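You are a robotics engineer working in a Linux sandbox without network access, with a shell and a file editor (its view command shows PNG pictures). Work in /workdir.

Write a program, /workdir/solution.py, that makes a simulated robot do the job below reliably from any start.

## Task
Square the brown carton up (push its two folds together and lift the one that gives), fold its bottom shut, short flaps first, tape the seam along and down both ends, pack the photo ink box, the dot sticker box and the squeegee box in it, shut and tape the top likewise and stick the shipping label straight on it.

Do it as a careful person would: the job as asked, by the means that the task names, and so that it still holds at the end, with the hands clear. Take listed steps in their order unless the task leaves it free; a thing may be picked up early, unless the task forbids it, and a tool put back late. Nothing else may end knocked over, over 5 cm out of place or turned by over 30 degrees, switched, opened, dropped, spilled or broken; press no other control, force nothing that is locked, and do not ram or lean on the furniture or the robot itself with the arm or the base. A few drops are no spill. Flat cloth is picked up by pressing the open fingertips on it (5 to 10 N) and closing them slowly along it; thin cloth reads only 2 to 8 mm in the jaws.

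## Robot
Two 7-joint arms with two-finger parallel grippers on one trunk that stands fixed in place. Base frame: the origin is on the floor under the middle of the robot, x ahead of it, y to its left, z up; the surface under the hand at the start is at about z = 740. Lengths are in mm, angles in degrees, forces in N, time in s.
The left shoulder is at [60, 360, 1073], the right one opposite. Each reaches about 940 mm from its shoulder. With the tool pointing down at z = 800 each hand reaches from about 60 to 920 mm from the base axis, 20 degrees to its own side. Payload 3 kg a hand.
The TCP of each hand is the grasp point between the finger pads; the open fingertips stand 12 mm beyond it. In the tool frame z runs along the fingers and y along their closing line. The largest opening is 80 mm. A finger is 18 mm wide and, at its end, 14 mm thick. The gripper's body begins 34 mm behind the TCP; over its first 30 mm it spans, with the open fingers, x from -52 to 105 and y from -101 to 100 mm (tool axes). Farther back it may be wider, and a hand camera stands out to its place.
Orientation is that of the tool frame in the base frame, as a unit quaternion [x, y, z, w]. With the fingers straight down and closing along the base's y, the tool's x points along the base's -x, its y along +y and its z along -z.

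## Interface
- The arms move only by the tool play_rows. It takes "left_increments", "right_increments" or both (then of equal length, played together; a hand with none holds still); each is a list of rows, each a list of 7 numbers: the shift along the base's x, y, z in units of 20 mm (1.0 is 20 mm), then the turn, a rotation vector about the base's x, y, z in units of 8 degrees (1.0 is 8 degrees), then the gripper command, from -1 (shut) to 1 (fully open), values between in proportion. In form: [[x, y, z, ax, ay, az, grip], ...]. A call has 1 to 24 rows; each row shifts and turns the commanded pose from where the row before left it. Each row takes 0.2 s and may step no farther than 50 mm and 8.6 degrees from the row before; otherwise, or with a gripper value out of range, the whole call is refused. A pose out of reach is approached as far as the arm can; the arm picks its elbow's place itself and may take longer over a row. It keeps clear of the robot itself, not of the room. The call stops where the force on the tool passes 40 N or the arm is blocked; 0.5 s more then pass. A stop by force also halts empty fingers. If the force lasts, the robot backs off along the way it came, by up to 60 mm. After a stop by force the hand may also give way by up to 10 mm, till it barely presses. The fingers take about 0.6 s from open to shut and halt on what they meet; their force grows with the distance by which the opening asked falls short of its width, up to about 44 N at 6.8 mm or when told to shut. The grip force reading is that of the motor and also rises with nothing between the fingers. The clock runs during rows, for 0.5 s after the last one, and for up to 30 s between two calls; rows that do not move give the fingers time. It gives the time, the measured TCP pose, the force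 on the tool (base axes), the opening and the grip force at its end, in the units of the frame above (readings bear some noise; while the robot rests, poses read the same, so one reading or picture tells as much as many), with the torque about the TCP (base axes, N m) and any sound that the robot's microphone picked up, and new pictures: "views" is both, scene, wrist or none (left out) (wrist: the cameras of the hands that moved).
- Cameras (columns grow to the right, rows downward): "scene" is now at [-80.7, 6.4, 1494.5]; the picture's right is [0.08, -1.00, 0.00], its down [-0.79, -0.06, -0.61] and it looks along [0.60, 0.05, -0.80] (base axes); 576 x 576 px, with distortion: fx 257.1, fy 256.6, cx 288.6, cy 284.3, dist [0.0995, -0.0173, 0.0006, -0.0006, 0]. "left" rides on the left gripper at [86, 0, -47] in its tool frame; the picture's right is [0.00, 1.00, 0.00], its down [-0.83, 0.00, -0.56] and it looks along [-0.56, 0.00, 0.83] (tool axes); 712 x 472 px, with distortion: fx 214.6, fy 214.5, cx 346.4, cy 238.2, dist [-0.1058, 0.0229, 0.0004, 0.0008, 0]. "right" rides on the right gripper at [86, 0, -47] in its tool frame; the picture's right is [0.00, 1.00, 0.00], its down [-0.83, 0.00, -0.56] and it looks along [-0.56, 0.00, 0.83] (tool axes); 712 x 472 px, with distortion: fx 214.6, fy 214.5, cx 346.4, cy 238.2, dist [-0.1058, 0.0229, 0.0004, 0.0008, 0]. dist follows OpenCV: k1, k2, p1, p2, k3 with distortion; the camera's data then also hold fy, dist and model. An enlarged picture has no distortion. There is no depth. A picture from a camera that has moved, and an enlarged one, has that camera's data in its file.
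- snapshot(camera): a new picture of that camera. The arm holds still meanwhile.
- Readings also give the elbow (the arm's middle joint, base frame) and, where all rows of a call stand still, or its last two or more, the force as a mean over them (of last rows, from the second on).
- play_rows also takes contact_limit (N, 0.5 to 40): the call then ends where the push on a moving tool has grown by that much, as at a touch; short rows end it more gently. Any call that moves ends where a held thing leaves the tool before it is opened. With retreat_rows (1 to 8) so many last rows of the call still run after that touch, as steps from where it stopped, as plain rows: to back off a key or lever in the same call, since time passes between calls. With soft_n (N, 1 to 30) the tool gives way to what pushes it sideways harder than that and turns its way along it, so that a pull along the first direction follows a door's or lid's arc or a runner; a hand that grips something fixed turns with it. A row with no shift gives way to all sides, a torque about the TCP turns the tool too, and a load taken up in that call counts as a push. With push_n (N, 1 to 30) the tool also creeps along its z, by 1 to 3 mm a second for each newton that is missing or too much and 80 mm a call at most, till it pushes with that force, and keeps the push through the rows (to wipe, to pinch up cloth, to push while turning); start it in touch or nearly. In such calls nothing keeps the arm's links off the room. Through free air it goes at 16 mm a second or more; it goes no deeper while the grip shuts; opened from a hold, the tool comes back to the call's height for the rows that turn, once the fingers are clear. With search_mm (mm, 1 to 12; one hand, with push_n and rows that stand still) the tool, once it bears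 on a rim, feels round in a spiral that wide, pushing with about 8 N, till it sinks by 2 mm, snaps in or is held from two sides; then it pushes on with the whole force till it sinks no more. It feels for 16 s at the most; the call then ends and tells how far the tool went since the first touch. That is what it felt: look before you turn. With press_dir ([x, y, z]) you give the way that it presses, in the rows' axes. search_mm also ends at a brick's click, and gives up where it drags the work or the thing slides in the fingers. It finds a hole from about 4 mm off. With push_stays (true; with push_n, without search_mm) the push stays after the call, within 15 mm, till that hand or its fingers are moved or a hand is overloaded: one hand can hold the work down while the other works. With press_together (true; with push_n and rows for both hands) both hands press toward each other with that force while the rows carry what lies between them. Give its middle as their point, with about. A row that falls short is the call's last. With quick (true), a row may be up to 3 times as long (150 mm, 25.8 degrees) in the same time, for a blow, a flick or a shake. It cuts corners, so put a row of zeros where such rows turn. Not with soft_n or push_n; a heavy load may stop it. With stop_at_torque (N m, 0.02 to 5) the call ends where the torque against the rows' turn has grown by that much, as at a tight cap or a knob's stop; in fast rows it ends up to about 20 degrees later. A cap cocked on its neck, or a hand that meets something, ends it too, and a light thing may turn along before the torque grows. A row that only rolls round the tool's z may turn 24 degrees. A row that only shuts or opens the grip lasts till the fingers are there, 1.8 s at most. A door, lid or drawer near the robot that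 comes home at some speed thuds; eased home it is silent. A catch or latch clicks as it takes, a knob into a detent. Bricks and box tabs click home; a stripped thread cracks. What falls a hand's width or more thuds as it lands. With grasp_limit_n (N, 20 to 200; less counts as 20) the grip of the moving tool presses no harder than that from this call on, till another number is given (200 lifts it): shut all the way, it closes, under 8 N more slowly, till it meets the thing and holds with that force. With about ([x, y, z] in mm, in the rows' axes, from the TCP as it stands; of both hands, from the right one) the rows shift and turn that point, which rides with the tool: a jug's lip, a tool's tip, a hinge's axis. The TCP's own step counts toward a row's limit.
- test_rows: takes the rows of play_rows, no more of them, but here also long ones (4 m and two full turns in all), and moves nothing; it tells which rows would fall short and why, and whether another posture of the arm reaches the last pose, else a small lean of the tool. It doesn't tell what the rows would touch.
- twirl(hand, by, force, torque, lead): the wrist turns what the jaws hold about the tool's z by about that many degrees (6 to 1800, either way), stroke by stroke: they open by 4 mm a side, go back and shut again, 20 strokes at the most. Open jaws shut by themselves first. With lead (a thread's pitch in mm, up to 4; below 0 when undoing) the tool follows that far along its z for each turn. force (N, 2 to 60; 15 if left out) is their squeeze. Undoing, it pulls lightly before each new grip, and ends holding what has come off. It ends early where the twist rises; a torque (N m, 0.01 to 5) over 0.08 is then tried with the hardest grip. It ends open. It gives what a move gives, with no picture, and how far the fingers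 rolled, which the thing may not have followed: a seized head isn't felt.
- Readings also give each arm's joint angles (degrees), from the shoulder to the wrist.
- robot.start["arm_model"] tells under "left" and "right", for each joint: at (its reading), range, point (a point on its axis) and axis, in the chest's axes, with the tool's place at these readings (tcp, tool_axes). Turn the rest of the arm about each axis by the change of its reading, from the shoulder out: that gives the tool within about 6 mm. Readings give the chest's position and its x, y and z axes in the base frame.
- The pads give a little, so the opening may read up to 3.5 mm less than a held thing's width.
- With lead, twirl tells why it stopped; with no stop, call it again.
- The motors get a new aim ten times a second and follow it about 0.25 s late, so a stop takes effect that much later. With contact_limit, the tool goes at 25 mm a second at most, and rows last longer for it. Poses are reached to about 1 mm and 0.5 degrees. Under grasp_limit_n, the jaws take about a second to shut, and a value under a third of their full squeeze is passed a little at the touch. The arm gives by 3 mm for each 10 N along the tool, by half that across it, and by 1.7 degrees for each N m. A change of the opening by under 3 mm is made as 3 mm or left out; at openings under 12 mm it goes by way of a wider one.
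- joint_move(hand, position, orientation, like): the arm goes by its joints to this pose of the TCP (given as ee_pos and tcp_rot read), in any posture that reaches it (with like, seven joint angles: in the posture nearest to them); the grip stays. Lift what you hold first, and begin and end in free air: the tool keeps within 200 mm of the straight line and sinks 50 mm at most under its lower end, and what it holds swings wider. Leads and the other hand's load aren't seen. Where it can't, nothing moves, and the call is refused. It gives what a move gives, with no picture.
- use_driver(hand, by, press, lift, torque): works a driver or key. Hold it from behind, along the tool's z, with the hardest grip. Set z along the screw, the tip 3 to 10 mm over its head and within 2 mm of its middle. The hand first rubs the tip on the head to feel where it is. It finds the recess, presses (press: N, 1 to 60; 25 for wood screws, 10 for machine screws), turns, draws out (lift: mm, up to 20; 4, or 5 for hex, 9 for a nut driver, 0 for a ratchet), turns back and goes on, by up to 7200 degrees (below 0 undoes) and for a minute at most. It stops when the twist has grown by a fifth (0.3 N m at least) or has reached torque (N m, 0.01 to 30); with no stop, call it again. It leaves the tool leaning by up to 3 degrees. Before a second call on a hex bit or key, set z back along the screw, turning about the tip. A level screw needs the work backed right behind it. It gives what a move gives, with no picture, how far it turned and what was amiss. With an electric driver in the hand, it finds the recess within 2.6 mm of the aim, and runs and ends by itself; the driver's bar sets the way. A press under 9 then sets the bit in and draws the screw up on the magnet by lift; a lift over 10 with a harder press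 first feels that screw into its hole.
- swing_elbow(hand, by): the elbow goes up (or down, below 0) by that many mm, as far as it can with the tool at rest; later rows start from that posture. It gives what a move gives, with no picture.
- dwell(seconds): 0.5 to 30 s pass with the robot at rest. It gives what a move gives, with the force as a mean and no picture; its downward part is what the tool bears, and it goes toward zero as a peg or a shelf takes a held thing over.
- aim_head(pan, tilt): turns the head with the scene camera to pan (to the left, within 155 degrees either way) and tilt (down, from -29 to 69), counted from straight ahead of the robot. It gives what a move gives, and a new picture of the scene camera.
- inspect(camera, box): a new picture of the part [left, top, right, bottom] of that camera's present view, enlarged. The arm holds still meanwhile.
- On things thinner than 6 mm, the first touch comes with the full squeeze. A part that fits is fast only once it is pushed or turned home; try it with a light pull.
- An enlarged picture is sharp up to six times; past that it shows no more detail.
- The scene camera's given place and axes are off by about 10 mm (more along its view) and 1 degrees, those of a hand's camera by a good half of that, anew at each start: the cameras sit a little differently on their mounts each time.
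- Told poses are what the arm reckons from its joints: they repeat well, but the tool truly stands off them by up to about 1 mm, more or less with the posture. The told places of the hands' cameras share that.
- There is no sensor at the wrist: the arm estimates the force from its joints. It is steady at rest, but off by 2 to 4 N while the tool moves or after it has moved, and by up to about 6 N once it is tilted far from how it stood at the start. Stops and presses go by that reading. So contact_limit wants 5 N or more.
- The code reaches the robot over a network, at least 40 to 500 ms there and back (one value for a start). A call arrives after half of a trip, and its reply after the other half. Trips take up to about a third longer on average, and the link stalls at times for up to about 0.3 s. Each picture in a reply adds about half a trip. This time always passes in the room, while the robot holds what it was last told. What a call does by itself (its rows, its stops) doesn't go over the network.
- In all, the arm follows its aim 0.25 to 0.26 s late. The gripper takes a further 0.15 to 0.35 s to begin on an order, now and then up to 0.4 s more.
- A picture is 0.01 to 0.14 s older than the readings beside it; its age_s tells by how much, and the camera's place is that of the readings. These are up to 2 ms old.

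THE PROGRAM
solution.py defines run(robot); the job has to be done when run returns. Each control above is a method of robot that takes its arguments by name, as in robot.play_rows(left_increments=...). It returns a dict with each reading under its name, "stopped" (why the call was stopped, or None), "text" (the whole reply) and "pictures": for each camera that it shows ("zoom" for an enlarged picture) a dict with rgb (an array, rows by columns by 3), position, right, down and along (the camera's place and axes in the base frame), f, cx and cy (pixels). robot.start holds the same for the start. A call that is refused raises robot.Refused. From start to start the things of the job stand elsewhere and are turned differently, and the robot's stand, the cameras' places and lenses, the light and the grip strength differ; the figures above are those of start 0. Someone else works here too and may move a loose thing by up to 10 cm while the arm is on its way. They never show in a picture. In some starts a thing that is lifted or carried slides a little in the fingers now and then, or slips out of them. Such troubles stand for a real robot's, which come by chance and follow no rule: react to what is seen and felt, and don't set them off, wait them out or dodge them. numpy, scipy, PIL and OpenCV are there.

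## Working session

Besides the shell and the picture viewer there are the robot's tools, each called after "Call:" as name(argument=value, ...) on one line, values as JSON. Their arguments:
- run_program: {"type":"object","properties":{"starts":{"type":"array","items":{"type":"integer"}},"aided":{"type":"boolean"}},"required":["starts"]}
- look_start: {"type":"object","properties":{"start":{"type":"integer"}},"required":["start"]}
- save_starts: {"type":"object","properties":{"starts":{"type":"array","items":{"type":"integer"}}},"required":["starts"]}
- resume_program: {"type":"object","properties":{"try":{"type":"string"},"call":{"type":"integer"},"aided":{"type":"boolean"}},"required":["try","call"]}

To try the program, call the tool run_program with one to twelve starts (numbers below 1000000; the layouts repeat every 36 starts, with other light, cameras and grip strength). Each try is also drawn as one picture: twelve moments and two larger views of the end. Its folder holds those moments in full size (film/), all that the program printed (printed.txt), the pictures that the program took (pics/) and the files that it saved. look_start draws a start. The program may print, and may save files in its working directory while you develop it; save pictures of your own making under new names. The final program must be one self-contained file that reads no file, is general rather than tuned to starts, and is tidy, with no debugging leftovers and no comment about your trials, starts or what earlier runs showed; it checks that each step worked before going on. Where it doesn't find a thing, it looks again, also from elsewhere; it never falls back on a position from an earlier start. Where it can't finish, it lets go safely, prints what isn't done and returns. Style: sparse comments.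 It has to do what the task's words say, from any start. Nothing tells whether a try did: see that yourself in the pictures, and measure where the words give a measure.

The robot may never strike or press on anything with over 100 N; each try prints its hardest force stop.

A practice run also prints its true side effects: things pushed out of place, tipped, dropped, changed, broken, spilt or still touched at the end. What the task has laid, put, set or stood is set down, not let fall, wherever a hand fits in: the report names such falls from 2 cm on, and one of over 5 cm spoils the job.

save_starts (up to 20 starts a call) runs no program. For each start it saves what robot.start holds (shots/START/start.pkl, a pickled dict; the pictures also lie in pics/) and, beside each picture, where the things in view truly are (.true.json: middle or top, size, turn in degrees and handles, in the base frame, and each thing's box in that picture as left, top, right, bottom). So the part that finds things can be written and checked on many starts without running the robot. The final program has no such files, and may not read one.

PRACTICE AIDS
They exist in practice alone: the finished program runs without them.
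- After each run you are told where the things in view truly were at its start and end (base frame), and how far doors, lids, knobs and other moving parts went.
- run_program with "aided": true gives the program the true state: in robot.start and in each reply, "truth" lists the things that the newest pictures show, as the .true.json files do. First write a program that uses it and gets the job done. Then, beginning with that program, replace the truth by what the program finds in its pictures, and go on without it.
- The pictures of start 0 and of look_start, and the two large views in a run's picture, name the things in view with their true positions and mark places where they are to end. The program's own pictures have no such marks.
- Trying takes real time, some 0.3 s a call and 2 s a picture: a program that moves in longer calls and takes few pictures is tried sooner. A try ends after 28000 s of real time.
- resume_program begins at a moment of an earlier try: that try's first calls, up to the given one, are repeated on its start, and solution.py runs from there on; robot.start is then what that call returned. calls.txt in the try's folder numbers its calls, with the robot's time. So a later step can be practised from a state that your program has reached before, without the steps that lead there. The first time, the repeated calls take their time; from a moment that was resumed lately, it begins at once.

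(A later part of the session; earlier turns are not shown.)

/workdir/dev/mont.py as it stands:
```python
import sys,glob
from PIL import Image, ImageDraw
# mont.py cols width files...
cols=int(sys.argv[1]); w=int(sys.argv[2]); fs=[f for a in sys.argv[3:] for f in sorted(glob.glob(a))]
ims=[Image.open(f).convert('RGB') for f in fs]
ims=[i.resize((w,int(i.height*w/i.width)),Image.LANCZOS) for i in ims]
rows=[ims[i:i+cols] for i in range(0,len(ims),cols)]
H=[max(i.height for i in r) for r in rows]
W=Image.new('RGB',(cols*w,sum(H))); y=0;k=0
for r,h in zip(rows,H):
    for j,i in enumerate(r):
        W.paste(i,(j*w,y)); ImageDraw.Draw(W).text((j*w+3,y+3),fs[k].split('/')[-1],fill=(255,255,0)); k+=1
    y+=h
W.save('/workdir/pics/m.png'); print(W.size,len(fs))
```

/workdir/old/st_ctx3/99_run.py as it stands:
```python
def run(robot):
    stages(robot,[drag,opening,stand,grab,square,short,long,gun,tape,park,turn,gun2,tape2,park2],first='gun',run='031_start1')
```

```bash
cd /workdir; ls; ls st dev; ls runs | tail -5; ls runs/039_start1 runs/039_start1/pics
```

```text
__pycache__
dev
old
p.py
p_old.py
pics
runs
shots
solution.py
st
start0
tab.py
dev:
bik.py
cam.py
fake.py
kin.py
lg.py
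lib0.py
mk.sh
mont.py
off.py
plan.py
tc.json
z.sh

st:
10_erect.py
20_long.py
30_gun.py
40_tape.py
99_run.py
035_start1
036_start1
037_start1
038_start1
039_start1
runs/039_start1:
calls.txt
film
film.png
gun.pkl
log.jsonl
park.pkl
pics
printed.txt
solution.py
tape.pkl
tape2.pkl

runs/039_start1/pics:
083_zoom.json
083_zoom.png
105_zoom.json
105_zoom.png
112_zoom.json
112_zoom.png
121_zoom.json
121_zoom.png
129_scene.json
129_scene.png
```

```bash
cd /workdir; cat dev/lib0.py; cat st/10_erect.py
```

```text
import numpy as np, cv2, json, math, time
T00=time.time()
from scipy.spatial.transform import Rotation as Rot
A=lambda *v: np.array(v,float)
def unit(v):
    v=np.asarray(v,float); return v/np.linalg.norm(v)
def Rz(a): return Rot.from_euler('z',a,degrees=True).as_matrix()
def Rax(ax,a): return Rot.from_rotvec(unit(ax)*np.radians(a)).as_matrix()
def frame(z,x):
    z=unit(z); x=unit(np.asarray(x,float)-z*np.dot(x,z)); return np.column_stack([x,np.cross(z,x),z])
DOWN=frame([0,0,-1],[-1,0,0])
def ease(n):
    w=np.minimum(1,np.minimum((np.arange(n)+1)/2.0,(n-np.arange(n)-0.5)/2.5)); return np.cumsum(w)/w.sum()
class Bot:
    def __init__(s,robot):
        s.r=robot; s.last=robot.start
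        if 'left_ee_pos' not in s.last: s.last=robot.dwell(seconds=0.5)
        s.grip={h:s.last[h+'_grip_width'] for h in ('left','right')}
        s.cmd={h:(s.pos(h),s.rot(h)) for h in ('left','right')}
        s.n=0; s.quiet=False; s.strict=True
        st=robot.start if 'arm_model' in robot.start else __import__('pickle').load(open('/workdir/shots/0/start.pkl','rb'))
        s.arm={h:Arm(st['arm_model'][h],np.array(st['chest position'])) for h in s.cmd}
    def pos(s,h): return np.array(s.last[h+'_ee_pos'])
    def rot(s,h): return Rot.from_quat(s.last[h+'_tcp_rot']).as_matrix()
    def force(s,h): return np.array(s.last[h+'_wrist_force'])
    def play(s,W,**kw):
        rows={}
        for h,w in W.items():
            p0,R0=s.cmd[h]; rows[h]=[]
            for p,R,*g in w:
                if g and g[0] is not None: s.grip[h]=g[0]
                rows[h].append(list((p-p0)/20)+list(np.degrees(Rot.from_matrix(R@R0.T).as_rotvec())/8)+[float(np.clip(s.grip[h]/40-1,-1,1))]); p0,R0=p,R
            s.cmd[h]=(p0,R0)
        n=len(next(iter(rows.values())))
        for i in range(0,n,24):
            s.last=s.r.play_rows(**{h+'_increments':rows[h][i:i+24] for h in rows},**kw)
            for k in s.last:
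                if 'out of reach' in k: print('  REACH',k[:5],s.last[k][:90]); raise RuntimeError('reach')
            if s.last['stopped']: break
        for h in W:
            if s.last['stopped'] or np.linalg.norm(s.pos(h)-s.cmd[h][0])>14 or 'push_n' in kw or 'soft_n' in kw: s.cmd[h]=(s.pos(h),s.rot(h))
        if not s.quiet or s.last['stopped']: s.show(W)
        if s.last['stopped'] and s.strict and 'contact_limit' not in kw: raise RuntimeError('stop')
        return s.last
    def q(s,h): return np.array(s.last[h+'_joint angles'])
    def route(s,h,p,R):
        p0,R0=s.cmd[h]; p=p0 if p is None else np.asarray(p,float); R=R0 if R is None else R
        ax=np.cross(R0[:,2],R[:,2]); sw=ax/(np.linalg.norm(ax)+1e-12)*np.arctan2(np.linalg.norm(ax),R0[:,2]@R[:,2])
        M=(Rot.from_rotvec(sw).as_matrix()@R0).T@R; tw=np.degrees(np.arctan2(M[1,0],M[0,0]))
        make=lambda tw:lambda k:(p0+(p-p0)*k,Rot.from_rotvec(sw*k).as_matrix()@R0@Rz(tw*k))
        if abs(tw)>70:
            def cost(t):
                n=int((abs(t)+np.degrees(np.linalg.norm(sw)))/25)+2
                Q,err=s.arm[h].track([make(t)(k) for k in np.arange(1,n+1)/n],s.q(h))
                return (err>8)*1000+abs(t)*0.1+max(0,30-s.arm[h].margin(Q[-1])[6])*3
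            tw=min((tw,tw-360*np.sign(tw)),key=cost)
        return make(tw),np.linalg.norm(p-p0),np.hypot(tw,np.degrees(np.linalg.norm(sw)))
    def go(s,left=None,right=None,step=45,turn=8.4,hold=0,**kw):
        T={}
        for h,t in (('left',left),('right',right)):
            if t is not None:
                p,R,g=(list(t)+[None,None])[:3]; T[h]=s.route(h,p,R)+(g,)
        need=max(max(t[1]/step,t[2]/turn) for t in T.values())
        n=1
        while np.diff(np.r_[0,ease(n)]).max()*need>1 or (n<3 and need*step>6): n+=1
        return s.play({h:[t[0](k)+(t[3],) for k in np.r_[ease(n),np.ones(hold)]] for h,t in T.items()},**kw)
    def show(s,T=('left','right')):
        print('t%.1f'%s.last['t'],' | '.join('%s %s F%s w%.0f'%(h[0],s.last[h+'_ee_pos'],np.round(s.last[h+'_wrist_force']).astype(int),s.last[h+'_grip_width']) for h in T),(s.last['stopped'] or '')[:70])
    def zoom(s,cam,box): return s.r.inspect(camera=cam,box=box)['pictures']['zoom']
    def snap(s,cam): return s.r.snapshot(camera=cam)['pictures'][cam]
def drag(b,S):
    T=things(b.r.start); S['O']=O=A(205,-164,740)
    C=A(*T['brown carton']['centre'][:2],740); y0=T['brown carton']['yaw']
    C1=O+U*345+V*135
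    def hands(C,y,z):
        u=hd(y); return dict(left=(C-u*55+Z*z,lean(u,15),0),right=(C+u*190+Z*z,lean(-u,0,False),0))
    b.quiet=True
    b.go(**hands(C,y0,50)); b.go(**hands(C,y0,20),step=10)
    b.go(**hands(C1,-45,20),step=20)
    b.go(**hands(C1,-45,50)); S['C']=C1
    state(b,'dragged',C1); print(C1)
sn=lambda a:np.sin(np.radians(a)); cs=lambda a:np.cos(np.radians(a))
def opening(b,S):
    C=S['C']; u=U
    def L(x,t,z=0):
        R=lean(u,t); return (C+u*(x-105)+Z*(2.2+18*sn(t)+z)-12*R[:,2]+9*R[:,0],R,50)
    RR=lean(-u,-4,False)
    def Rt(x,a,z=0): return (C+u*(x+105+150*cs(a)+9)+Z*(3.5+150*sn(a)+5.5+z),RR,50)
    def both(a):
        x=80*np.clip((a-25)/65,0,1)**1.3; t=6+32*np.clip((a-45)/45,0,1); sq=np.interp(a,[8,25,40],[9,3,0])
        return L(x+sq*0.8,t,np.interp(a,[10,30],[0,2.5])),Rt(x-sq*1.2,a,-8*np.clip((a-45)/45,0,1))
    def run(al):
        w=[both(a) for a in al]; b.play({'left':[x[0] for x in w],'right':[x[1] for x in w]})
    b.quiet=True
    b.go(left=L(-12,6,25),right=Rt(12,2,25))
    b.go(left=L(-12,6,1),right=Rt(12,2),step=10)
    b.go(left=L(0,6),right=Rt(0,2),step=6)
    b.quiet=False
    b.go(*both(2),step=3)
    run(np.linspace(2,25,11)[1:])
    state(b,'a25',C+u*75)
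    run(25+67*ease(14))
    state(b,'a90',C+u*75)
    b.play({'right':[Rt(80,a,-8) for a in 92-62*ease(10)]})
    b.go(right=(b.pos('right')+u*20+Z*100,),left=(b.pos('left')-u*40+Z*120,lean(u,10)))
    S['T']=state(b,'rel',C+u*75)
def stand(b,S):
    T=S['T']; f=T['brown carton back bottom flap']; al=T['brown carton left wall']['now']
    C=A(*T['brown carton']['centre'][:2],740); u=hd(T['brown carton']['yaw']); v=np.cross(Z,u)
    off=150*np.cos(np.radians(al)); hgt=150*np.sin(np.radians(al))
    p=C+u*(off/2)-v*102+Z*(f['centre'][2]-740)
    R=frame(v,-u)
    b.quiet=True
    b.go(left=(A(430,200,1050),),right=(p-v*140+u*60+Z*160,lean(v,0)@Rz(90))); J(b)
    b.go(right=(p-v*70+Z*10,R,60)); J(b)
    b.go(right=(p,R),step=20)
    b.quiet=False
    b.go(right=(None,None,0),hold=2)
    b.go(right=(p+Z*120,R))
    state(b,'lifted',C+Z*150)
    Q=Rax(u,-90); rel=-v*102+Z*(hgt/2+1.75)   # TCP from the carton's middle
    W=S['O']+U*400+V*150; S['W']=W
    b.go(right=(W+Z*170+Q@rel,Q@R)); J(b)
    state(b,'hang',W+Z*100)
    b.go(right=(W+Z*126+Q@rel,Q@R),step=15)
    S['T']=state(b,'down',W+Z*100); print(W)
    for n,t in S['T'].items():
        if 'brown' in n: print(n,t.get('centre'),t.get('now'),t.get('pivot'))
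def pinch(W,a,yaw=-45,z=0,g=0,t=18,e=62):
    u=hd(yaw); v=np.cross(Z,u); d=75*cs(a)*u+(75*sn(a)+1.75)*v
    return dict(left=(W-d-u*e+Z*(240+z),lean(u,t),g),right=(W+d+u*e+Z*(240+z),lean(-u,t),g))
def shear(b,W,a0,a1,**k):
    w=[pinch(W,a,**k) for a in a0+(a1-a0)*ease(int(abs(a1-a0)/7)+3)]
    b.play({h:[x[h] for x in w] for h in ('left','right')})
def grab(b,S):
    W=S['W']; b.quiet=True
    b.go(right=(None,None,50),hold=2)
    b.go(right=(b.pos('right')+Z*70,))
    T=state(b,'free',W+Z*100); a=T['brown carton left wall']['now']
    b.go(**pinch(W,a,z=55,g=34,e=55,t=28)); J(b)
    b.go(**pinch(W,a,g=34,e=55,t=28),step=25)
    b.go(**pinch(W,a,g=12,e=55,t=28))
    b.go(**pinch(W,a,g=12,e=75,t=28),step=10)
    b.go(**pinch(W,a,e=75,t=28)); S['a']=a
    state(b,'pinched',W+Z*100)
def where(T):
    W=(A(*T['brown carton']['centre'])+A(*T['brown carton back wall']['centre']))/2; W[2]=740
    return W,180-T['brown carton back wall']['now'],T['brown carton']['yaw']
def both(b,w,**k): return b.play({h:[x[h] for x in w] for h in ('left','right')},**k)
def square(b,S):
    W=S['W']; a=S['a']; b.quiet=True; yaw=-60
    W1=S["O"]+U*340+V*165
    k=dict(e=75,t=28)
    both(b,[pinch(W+(W1-W)*x,a+(92-a)*x,-45+(yaw+45)*x,z=4*min(1,4*x,4-4*x),**k) for x in ease(14)]); W=S['W']=W1
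    shear(b,W,92,133,yaw=yaw,**k); J(b)
    state(b,'over',W+Z*100)
    shear(b,W,133,92,yaw=yaw,**k)
    b.go(**pinch(W,92,yaw,g=40,**k))
    b.go(**pinch(W,92,yaw,g=40,z=60,e=100,t=27))
    S['W'],S['a'],S['yaw']=where(state(b,'free',W+Z*100)); S['H']=173.5
def short(b,S):
    W,s,H=S['W'],hd(S['yaw']),S['H']; b.quiet=True; t=10
    def one(h,x,z):
        d=s if h=='left' else -s
        zt=d*sn(t)-Z*cs(t); up=d*cs(t)+Z*sn(t)
        return (W+d*(x-105)+Z*(H+z)-40*up-12*zt,frame(zt,hd(S['yaw']-90)),80)
    pose=lambda x,z:{h:one(h,x,z) for h in ('left','right')}
    b.go(**pose(-30,130)); J(b)
    b.go(**pose(-25,58))
    path=[(-16,58),(-4,56),(8,52),(20,45),(30,35),(36,22),(38,8),(36,-4),(32,-13),(28,-19),(25,-22)]
    b.quiet=False
    both(b,[pose(*p) for p in path]); J(b)
    both(b,[pose(*p) for p in [(25,-15),(25,0),(25,20),(20,50),(10,90),(0,110)]])
    S['W'],S['a'],S['yaw']=where(state(b,'short',W+Z*150))
```

```bash
cd /workdir; cat st/20_long.py st/30_gun.py st/40_tape.py st/99_run.py; cat dev/plan.py
```

```text
def tip(p,R,g=0):
    return (p-12*R[:,2]+Z*(9*abs(R[2,0])+(g/2+14)*abs(R[2,1])),R,g)
def axes(S,dz=0):
    t=-hd(S['yaw']); c=np.cross(t,Z); o=S['W']+Z*(S['H']+dz)
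    return t,c,lambda a,w,z:o+t*a+c*w+Z*z
FOLD=[(-20,59),(-10,59),(0,57),(10,52),(19,43),(26,33),(31,22),(35,11),(37,4),(37,1)]
def long(b,S):
    t,c,P=axes(S,3.5); b.quiet=True
    R0=lean(c,4); RL=S['RL']=lean(Rz(25)@-c,45); RR=lean(c,25)
    b.go(right=tip(P(0,-36,110),R0,80),left=tip(P(70,130,100),RL)); J(b)
    b.go(right=tip(P(0,-36,-19),R0,80),left=tip(P(70,110,58),RL),step=30); b.quiet=False
    b.play({'left':[tip(P(70,75-x,z),RL) for x,z in FOLD]})
    b.go(left=tip(P(70,38,-4),RL),right=tip(P(-5,-36,100),R0,80)); b.quiet=True
    b.go(right=tip(P(-50,-120,90),RR))
    b.go(right=tip(P(-50,-105,58),RR)); b.quiet=False
    b.play({'right':[tip(P(-50,x-75,z),RR) for x,z in FOLD+[(37,-1)]]}); J(b)
    state(b,'near',S['W']+Z*150); b.quiet=True
    b.go(left=tip(P(70,38,35),RL,70))
    b.go(left=tip(P(52,0,35),RL,70)); b.quiet=False
    b.go(left=tip(P(52,0,-4),RL,70),step=15)
    b.go(right=tip(P(-120,-80,150),RR))
    S['W'],S['a'],S['yaw']=where(state(b,'held',S['W']+Z*150))
GX,LAM=35,30
def gunpose(P,s,psi):
    x=-cs(psi)*s-sn(psi)*Z; y=-sn(psi)*s+cs(psi)*Z; z=np.cross(x,y)
    return P-(235-GX)*x+33*y, frame(-z*cs(LAM)+x*sn(LAM),-x),0
SWEEP=[(-150,-10,102),(-112,-46,108),(-112,5,108),(-105,9,80),(-40,10,80),(110,9,75),(135,14,60),(130,-4,36),(114,-55,34),(124,-58,64)]
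def gun(b,S):
    G=S['O']+A(622,-399,29)+hd(50)*GX; R=lean(hd(50),LAM); b.quiet=True
    t,c,P=axes(S,7); path=[gunpose(P(a,0,z),t,psi) for a,z,psi in SWEEP]; up=(G+Z*300-hd(50)*100,R,0)
    via=gunpose(P(-200,0,40),Rz(-45)@t,90); print([round(glide(*x)[3]) for x in ((up,via),(via,path[0]))])
    ready(b,'right',[(G+Z*200-hd(50)*40,R,60),(G,R),up,via]+path,avoid=False)
    b.go(right=(G+Z*40,R,60))
    b.go(right=(G,R,60),step=15); b.quiet=False
    b.go(right=(G,R,0),hold=2); b.quiet=True
    b.go(right=up); J(b)
    b.go(right=via); J(b)
    ready(b,'right',path,avoid=False); J(b)
def park(b,S):
    G=S['O']+A(622,-399,29)+hd(50)*GX; R=lean(hd(50),LAM); b.quiet=True
    t,c,P=axes(S,7); b.go(right=gunpose(P(-200,0,40),Rz(-45)@t,90))
    b.go(right=(G+Z*300-hd(50)*100,R,0)); J(b)
    b.go(right=(G+Z*40,R,0)); b.quiet=False
    b.go(right=(G+Z*1.5,R,0),step=8)
    b.go(right=(None,None,60),hold=2); b.quiet=True
    b.go(right=(G+Z*220-hd(50)*60,R,60)); print(things(b.r.snapshot(camera='scene')).get('red tape gun'))
def roller(s,psi,N,T=2):
    # s: length along the tape from the seam's middle; an edge counts as 20
    k=np.sign(s); e=abs(s)-108.5; nu=k*90*np.clip(e/20,0,1)
    n=A(sn(nu),cs(nu)); p=A(k*min(abs(s),108.5),-max(e-20,0))+12*n
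    F=N*n-T*A(n[1],-n[0]); x=A(-cs(psi),-sn(psi)); y=A(-sn(psi),cs(psi))
    r=(235-GX)*y+33*x; M=F@r-3.5*(125-GX)*cs(psi)
    return p-0.25*(F+A(0,-3.5))-4.4e-5*M*r
def tape(b,S):
    t,c,P=axes(S,7); b.quiet=True; RL=S['RL']
    g=lambda a,z,psi:gunpose(P(a,0,z),t,psi)
    def run(*K):
        W=[]
        for k0,k1 in zip(K,K[1:]):
            n=int(max(abs(k1[0]-k0[0])/(3.5 if 108<abs(k0[0]+k1[0])/2<129 else 9),abs(k1[1]-k0[1])/5))+1
            for i in range(n):
                k=A(*k0)+(A(*k1)-k0)*(i+1)/n; W.append(g(*roller(*k),k[1]))
        b.play({'right':W}); print('  ',K[-1],roller(*K[-1]).round(1),b.force('right').round(),b.last['right_torque'],b.last['right_grip_width'],b.force('left').round())
    b.go(right=g(-135,-48,108))
    run((-178,108,-6,0),(-177,108,0,0),(-176,108,4.5,0))
    run((-176,108,4.5),(-128.5,108,4.5))
    run((-128.5,108,4.5),(-118,92,4.5),(-108.5,80,9),(-40,80,11))
    b.go(left=tip(P(55,10,25),RL,70)); b.go(left=tip(P(40,58,20),RL)); b.go(left=tip(P(40,58,-10),RL),step=8); J(b)
    run((-40,80,11),(60,78,11),(108.5,76,10)); state(b,'top',P(0,0,0),50)
def tape2(b,S):
    t,c,P=axes(S,7); b.quiet=True; RL=S['RL']
    g=lambda a,z,psi:gunpose(P(a,0,z),t,psi)
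    def run(*K):
        W=[]
        for k0,k1 in zip(K,K[1:]):
            n=int(max(abs(k1[0]-k0[0])/(3.5 if 108<abs(k0[0]+k1[0])/2<129 else 9),abs(k1[1]-k0[1])/5))+1
            for i in range(n):
                k=A(*k0)+(A(*k1)-k0)*(i+1)/n; W.append(g(*roller(*k),k[1]))
        b.play({'right':W}); print('  ',K[-1],roller(*K[-1]).round(1),b.force('right').round(),b.last['right_torque'],b.last['right_grip_width'],b.force('left').round())
    for K in ([(119,9,75),(124,9,73),(130,11,68),(135,13,60)],[(136,10,52),(135,6,44),(134,2,38),(132,-2,34),(128,-3,34)],[(124,-3,34),(120,-3,34),(117,-3,34),(114.5,-3,34)]):
        b.play({'right':[g(*k) for k in K]}); print('  ',K[-1],b.force('right').round(),b.last['right_torque'],b.last['right_grip_width'])
    run((138,34,7),(160,34,7))
    run((160,34,7),(190,34,7)); J(b); state(b,'wall',P(60,0,0),50)
    for k in ((119,-58,46),(121,-58,56),(123,-58,64)):
        b.go(right=g(*k),turn=5); print('  ',k,b.force('right').round(),b.last['right_torque'],b.last['right_grip_width'])
    J(b); b.go(right=g(150,-45,60)); b.go(right=g(150,60,75))
    b.go(right=g(-120,90,95)); b.go(left=(b.pos('left')+Z*80+t*100,))
    S['W'],S['a'],S['yaw']=where(state(b,'taped',P(0,0,0),50))
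def run(robot):
    stages(robot,[drag,opening,stand,grab,square,short,long,gun,tape,tape2,park],first='long',run='037_start1')
def glide(a,b,round_=False):
    (p0,R0),(p,R)=a[:2],b[:2]
    ax=np.cross(R0[:,2],R[:,2]); sw=ax/(np.linalg.norm(ax)+1e-12)*np.arctan2(np.linalg.norm(ax),R0[:,2]@R[:,2])
    M=(Rot.from_rotvec(sw).as_matrix()@R0).T@R; tw=np.degrees(np.arctan2(M[1,0],M[0,0]))
    if round_: tw-=360*np.sign(tw)
    return (lambda k:(p0+(p-p0)*k,Rot.from_rotvec(sw*k).as_matrix()@R0@Rz(tw*k))),np.linalg.norm(p-p0),np.hypot(tw,np.degrees(np.linalg.norm(sw))),tw
def between(path,round_=False):
    out=[]
    for a,b in zip(path,path[1:]):
        f,dist,ang,_=glide(a,b,round_ and not out); n=int(max(dist/30,ang/7))+1
        out+=[f(k/n) for k in range(1,n+1)]
    return out or [path[0][:2]]
class Chain:
    def __init__(s,arm,side):
        s.a=arm; s.side=side; s.lo,s.hi=arm.lim.T
        s.seeds=s.lo+(s.hi-s.lo)*np.random.default_rng(0).uniform(0.1,0.9,(160,7))
    def fk(s,q):
        a=s.a; n=len(q); R=np.tile(np.eye(3),(n,1,1)); t=np.zeros((n,3)); P=np.empty((n,7,3)); W=np.empty((n,7,3))
        an=np.radians(q-a.q0)[:,:,None,None]; si,co=np.sin(an),1-np.cos(an)
        for i in range(7):
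            P[:,i]=R@a.P[i]+t; W[:,i]=R@a.W[i]
            R=R+R@(si[:,i]*a.K[i]+co[:,i]*a.K2[i]); t=P[:,i]-R@a.P[i]
        return R@a.tcp+t,R@a.R,P,W
    def solve(s,p,R,q,steps,clip=False):
        for k in range(steps+1):
            f=p1,R1,P,W=s.fk(q)
            e=np.hstack([(p-p1)/1000,Rot.from_matrix(R@R1.transpose(0,2,1)).as_rotvec()])
            if k==steps: return q,np.linalg.norm(e*[1000,1000,1000,300,300,300],axis=1),f
            Jt=np.concatenate([np.cross(W,p1[:,None]-P)/1000,W],2)
            dq=(Jt@np.linalg.solve(Jt.transpose(0,2,1)@Jt+1e-5*np.eye(6),e[...,None]))[...,0]
            q=q+np.degrees(dq*np.minimum(1,0.4/(abs(dq).max(1,keepdims=True)+1e-9)))
            if clip: q=np.clip(q,s.lo+3,s.hi-3)
    def balls(s,f):
        p,R,P,W=f; W=W*np.where(np.arange(7)%2,1,-s.side)[:,None]
        C=[(P[:,2]-k*W[:,2],60) for k in (220,150,80)]+[(P[:,3]+k*W[:,3],60) for k in (-60,0,60)]
        C+=[(P[:,4]-k*W[:,4],60) for k in (300,220)]+[(P[:,4]-k*W[:,4]-75*W[:,5],35) for k in (150,80)]
        C+=[(P[:,5]+k*W[:,5],60) for k in (-70,10)]+[(P[:,6]-k*W[:,6],46) for k in (160,95,30)]
        C+=[(p+R@A(0,y,-70),30) for y in (-75,-25,25,75)]+[(p+R@A(92,0,-62),20)]
        return np.stack([c for c,_ in C],1),A(*[r for _,r in C])
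    def follow(s,path,q,other=None):
        score=np.full(len(q),30.0)
        for p,R in path:
            q,err,f=s.solve(p,R,q,2); B,r=s.balls(f)
            score=np.min([score,np.minimum(q-s.lo,s.hi-q).min(1),np.where(err>5,-50,99),(f[2][:,3,2]-950)/5,
                          (np.linalg.norm(f[2][:,3,:2]-A(-110,0),axis=1)-170)/3],0)
            if other is not None:
                score=np.minimum(score,((np.linalg.norm(B[:,:,None]-other[0],axis=3)-r[:,None]-other[1]).min((1,2))-25)/1.5)
        return q,score
    def postures(s,p,R,q):
        Q,err,_=s.solve(p,R,np.vstack([q,s.seeds]),35,True); keep=[]
        for x in Q[err<2]:
            if all(abs(x-y).max()>6 for y in keep): keep.append(x)
        return np.array(keep).reshape(-1,7)
OTHER={'left':'right','right':'left'}
def chain(b,h):
    if not hasattr(b,'chain'): b.chain={k:Chain(b.arm[k],1 if k=='left' else -1) for k in b.arm}
    return b.chain[h]
def ways(b,h,path,other=None):
    path=[b.cmd[h]]+list(path)
    return max((chain(b,h).follow(between(path,r),b.q(h)[None],other)[1][0]-r*2,r) for r in ((False,True) if abs(glide(*path[:2])[3])>60 else (False,)))
def route(b,h,p,R):
    p0,R0=b.cmd[h]; goal=(p0 if p is None else np.asarray(p,float),R0 if R is None else R)
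    r=b.__dict__.pop('round_',None)
    if r is None: r=abs(glide(b.cmd[h],goal)[3])>60 and ways(b,h,[goal])[1]
    return glide(b.cmd[h],goal,r)[:3]
Bot.route=route
def ready(b,h,path,avoid=True,good=14):
    ch=chain(b,h); q=b.q(h); p,R=path[0][:2]; other=None
    if avoid:
        o=chain(b,OTHER[h]); B,r=o.balls(o.fk(b.q(OTHER[h])[None])); other=B[0],r
    direct,round_=ways(b,h,path,other); print('  ready',h,'direct %.0f'%direct,round_)
    if direct<good:
        Q=ch.postures(p,R,q); score=ch.follow(between(path),Q,other)[1]
        for j in np.argsort(np.linalg.norm(Q-q,axis=1)/30-np.minimum(score,26))[:3]:
            if score[j]<direct+3: break
            print('   jm %.0f of %.0f'%(score[j],score.max()),Q[j].round())
            try: jm(b,h,p,R,Q[j]); round_=False; break
            except b.r.Refused as e: print('   refused',e)
    b.round_=round_; b.go(**{h:path[0]})
```

```bash
cd /workdir; cat dev/mk.sh dev/z.sh; sed -n '/^def things/,$p' dev/lib0.py | head -5; cat dev/cam.py; cat runs/039_start1/printed.txt; python3 dev/mont.py 2 700 "runs/039_start1/pics/*zoom.png"
```

```text
cd /workdir; cat st/*.py > p.py; cat dev/lib0.py dev/kin.py dev/cam.py dev/plan.py p.py > solution.py; python3 -m py_compile solution.py && echo built
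cd /workdir; d=$(ls -d runs/* | tail -1); python3 dev/mont.py ${1:-4} ${2:-400} "$d/pics/${3:-*zoom}.png"
def rays(pic,uv):
    uv=np.asarray(uv,float).reshape(-1,2)
    K=np.array([[pic['f'],0,pic['cx']],[0,pic.get('fy',pic['f']),pic['cy']],[0,0,1]])
    n=cv2.undistortPointsIter(uv.reshape(-1,1,2),K,np.array(pic.get('dist',np.zeros(5)),float),None,None,(cv2.TERM_CRITERIA_COUNT,40,0)).reshape(-1,2)
    return n[:,:1]*np.array(pic['right'])+n[:,1:]*np.array(pic['down'])+np.array(pic['along'])
def onplane(pic,uv,z):
    d=rays(pic,uv); o=np.array(pic['position'])
    return o+d*((z-o[2])/d[:,2])[:,None]
def project(pic,P):
    P=np.asarray(P,float); d=P-np.array(pic['position'])
    w=d@np.array(pic['along']); w=np.where(w>1,w,np.nan)
    x,y=d@np.array(pic['right'])/w,d@np.array(pic['down'])/w
    k1,k2,p1,p2,_=pic.get('dist',np.zeros(5)); r=x*x+y*y; g=1+k1*r+k2*r*r
    g=np.where(r<(6 if k1<0 else 3.2),g,np.nan) if k1 else g
    x,y=x*g+2*p1*x*y+p2*(r+2*x*x),y*g+p1*(r+2*y*y)+2*p2*x*y
    return np.stack([pic['f']*x+pic['cx'],pic.get('fy',pic['f'])*y+pic['cy']],-1)
def zoomat(b,cam,P,half):
    pic=b.snap(cam); u,v=project(pic,P); h,w=pic['rgb'].shape[:2]
    hv=half*h/w
    u=np.clip(u,half,w-half); v=np.clip(v,hv,h-hv)
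    return b.zoom(cam,[int(u-half),int(v-hv),int(u+half),int(v+hv)])
Z=A(0,0,1)
def things(r): 
    t=r['truth']; t=t['things'] if isinstance(t,dict) else t
    return {x['name']:x for x in t}
def state(b,tag='',P=None,half=70):
    if P is not None and hasattr(b,'scene'):
        u,v=project(b.scene,P)
        r=b.r.inspect(camera='scene',box=[int(u-half),int(v-half),int(u+half),int(v+half)])
    else:
        r=b.r.snapshot(camera='scene'); b.scene=r['pictures']['scene']
        if P is not None: return state(b,tag,P,half)
    T=things(r)
    c=T.get('brown carton',{})
    print(tag,c.get('centre'),c.get('yaw'),c.get('tilt'),' '.join('%s%.0f'%(''.join(w[0] for w in n.split()[2:]).replace('b','k',1 if 'back' in n else 0),t['now']) for n,t in sorted(T.items()) if 'brown' in n and 'now' in t))
    return T
def hd(a): return A(np.cos(np.radians(a)),np.sin(np.radians(a)),0)
def lean(toward,t,camera_away=True):
    t=np.radians(t); z=toward*np.sin(t)-Z*np.cos(t)
    x=-toward*np.cos(t)-Z*np.sin(t)
    return frame(z,x if camera_away else -x)
U=A(1,-1,0)/2**.5; V=A(1,1,0)/2**.5
def tilt(d,t,up=True):
    t=np.radians(t); z=d*np.cos(t)-Z*np.sin(t); return frame(z,(d*np.sin(t)+Z*np.cos(t))*(1 if up else -1))
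def jm(b,h,p,R,like=None):
    kw={} if like is None else {'like':[float(x) for x in like]}
    b.last=b.r.joint_move(hand=h,position=[float(x) for x in p],orientation=list(Rot.from_matrix(R).as_quat()),**kw)
    b.cmd[h]=(b.pos(h),b.rot(h)); b.show([h]); print('  q',np.round(b.last[h+'_joint angles']))
def J(b): print('  q',*[np.round(b.last[h+'_joint angles']).astype(int) for h in ('left','right')])
class Count:
    def __init__(s,r,n): s.r=r; s.n=n; s.start=r.start; s.Refused=r.Refused
    def __getattr__(s,k):
        f=getattr(s.r,k)
        def g(**kw):
            x=f(**kw); s.n+=1
            open('log.jsonl','a').write(json.dumps([s.n,k,{a:v for a,v in kw.items()},{a:v for a,v in x.items() if a not in ('pictures','truth','text')},x.get('text','') if x.get('stopped') or 'sound' in x.get('text','') else ''],default=lambda o:np.asarray(o).tolist())+'\n')
            for key in x:
                if 'sound' in key or 'heard' in key: print('  SOUND',x[key])
            return x
        return g
def stages(robot,L,first=None,run=None,upto=None):
    import pickle
    S={'n':0}
    if first: S=pickle.load(open('/workdir/runs/%s/%s.pkl'%(run,first),'rb'))
    b=Bot(Count(robot,S['n']))
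    if first: b.cmd,b.grip,b.scene=S['cmd'],S['grip'],S['scene']
    else: b.scene={k:v for k,v in robot.start['pictures']['scene'].items() if k!='rgb'}
    names=[f.__name__ for f in L]
    for f in L[names.index(first)+1 if first else 0:]:
        try:
            if f(b,S) is False: break
        except RuntimeError as e:
            import traceback; print('ABORT',e,[x.line[:90] for x in traceback.extract_tb(e.__traceback__) if x.name==f.__name__]); J(b); state(b,'abort',S.get('W',S['C'])+Z*100); break
        S.update(n=b.r.n,cmd=b.cmd,grip=b.grip,scene=b.scene); pickle.dump(S,open(f.__name__+'.pkl','wb'))
        print('==',f.__name__,'call',b.r.n,'real %.0f'%(time.time()-T00))
        if f.__name__==upto: break
[-133, -13]
  ready right direct -93 False
   jm 11 of 13 [-59.  70.  70.  68. -39.  61. -55.]
t115.8 r [823.7, -566.5, 968.8] F[0 2 0] w0 
  q [-58.  68.  67.  68. -36.  60. -57.]
t123.3 r [849.8, -536.4, 769.1] F[0 0 1] w22 
  q [  8  60  52  78   3  51 -88] [-65  60  72  68 -31  69 -58]
  q [  8  60  52  78   3  51 -88] [-110   33  100  126 -104   18 -103]
  ready right direct 13 False
  q [  8  60  52  78   3  51 -88] [ -96   82   94  122  -56   32 -194]
== gun call 68 real 31
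  SOUND rip
   (-176, 108, 4.5, 0) [-112.2  -42.9] [ 3. -3. -5.] [-0.45, -0.65, -0.25] 22.1 [-1.  0. 11.]
  SOUND rip
   (-128.5, 108, 4.5) [-110.7    5.9] [ 1.  0. -5.] [-0.19, -0.16, -0.21] 22.1 [-2.  1. 11.]
  SOUND rip
   (-40, 80, 11) [-36.2  10.1] [ 1. -1.  4.] [0.02, -0.21, 0.0] 21.8 [-1.  0. 11.]
  q [  8  63  50  69   2  58 -90] [-107   55  103  144  -91   10 -156]
  SOUND rip, rip, rip
   (108.5, 76, 10) [113.4  10. ] [ 2.  0. -4.] [0.22, -0.1, 0.18] 21.8 [-3.  7. 15.]
top [493.0, -325.0, 866.0] -56.0 90 kbf90 ktf4 kw92 fbf90 lbf90 ltf-1 lw88 rbf90 rw88
== tape call 77 real 53
   (135, 13, 60) [ 1.  0. -3.] [0.17, 0.08, 0.01] 21.8
   (128, -3, 34) [ 0.  1. -3.] [0.16, 0.14, -0.19] 21.8
  SOUND rip
   (114.5, -3, 34) [-3.  5. -2.] [0.55, 0.51, -0.07] 22.4
  SOUND rip
   (160, 34, 7) [113. -25.] [-2.  3. -4.] [0.64, 0.29, 0.3] 22.4 [-1.  5. 15.]
  SOUND rip
   (190, 34, 7) [113. -55.] [-2.  4. -2.] [0.39, 0.54, 0.19] 22.8 [-1.  4. 15.]
  q [  8  63  50  69   2  58 -90] [ -88   22  137  161 -126   60  -98]
wall [494.0, -326.0, 866.0] -56.0 90 kbf90 ktf4 kw92 fbf90 lbf90 ltf-1 lw88 rbf90 rw88
   (119, -58, 46) [-1.  1. -3.] [0.01, 0.09, -0.32] 22.8
   (121, -58, 56) [-2.  4. -1.] [0.12, 0.14, -0.42] 22.8
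   (123, -58, 64) [-6.  8.  3.] [0.45, 0.51, -0.43] 22.8
  q [  8  64  50  68   2  58 -90] [ -99   44  124  159 -131   35 -100]
  SOUND snap
taped [491.0, -319.0, 866.0] -54.0 90 kbf90 ktf1 kw92 fbf90 lbf90 ltf-1 lw88 rbf90
== tape2 call 91 real 78
  q [-13  45  62  98   7  54 -90] [-65  62  74  67 -34  70 -57]
t185.4 r [850.7, -538.6, 771.7] F[ 1  2 -2] w22 
t187.2 r [850.8, -538.6, 771.9] F[0 2 1] w60 
{'name': 'red tape gun', 'centre': [877.0, -482.0, 769.0], 'size': [307.0, 125.0, 58.0], 'yaw': 50.0, 'tilt': 0, 'foot_top_z': [740.0, 798.0], 'handles': [[831.0, -565.0, 769.0]]}
== park call 98 real 94
(1400, 1400) 4
```

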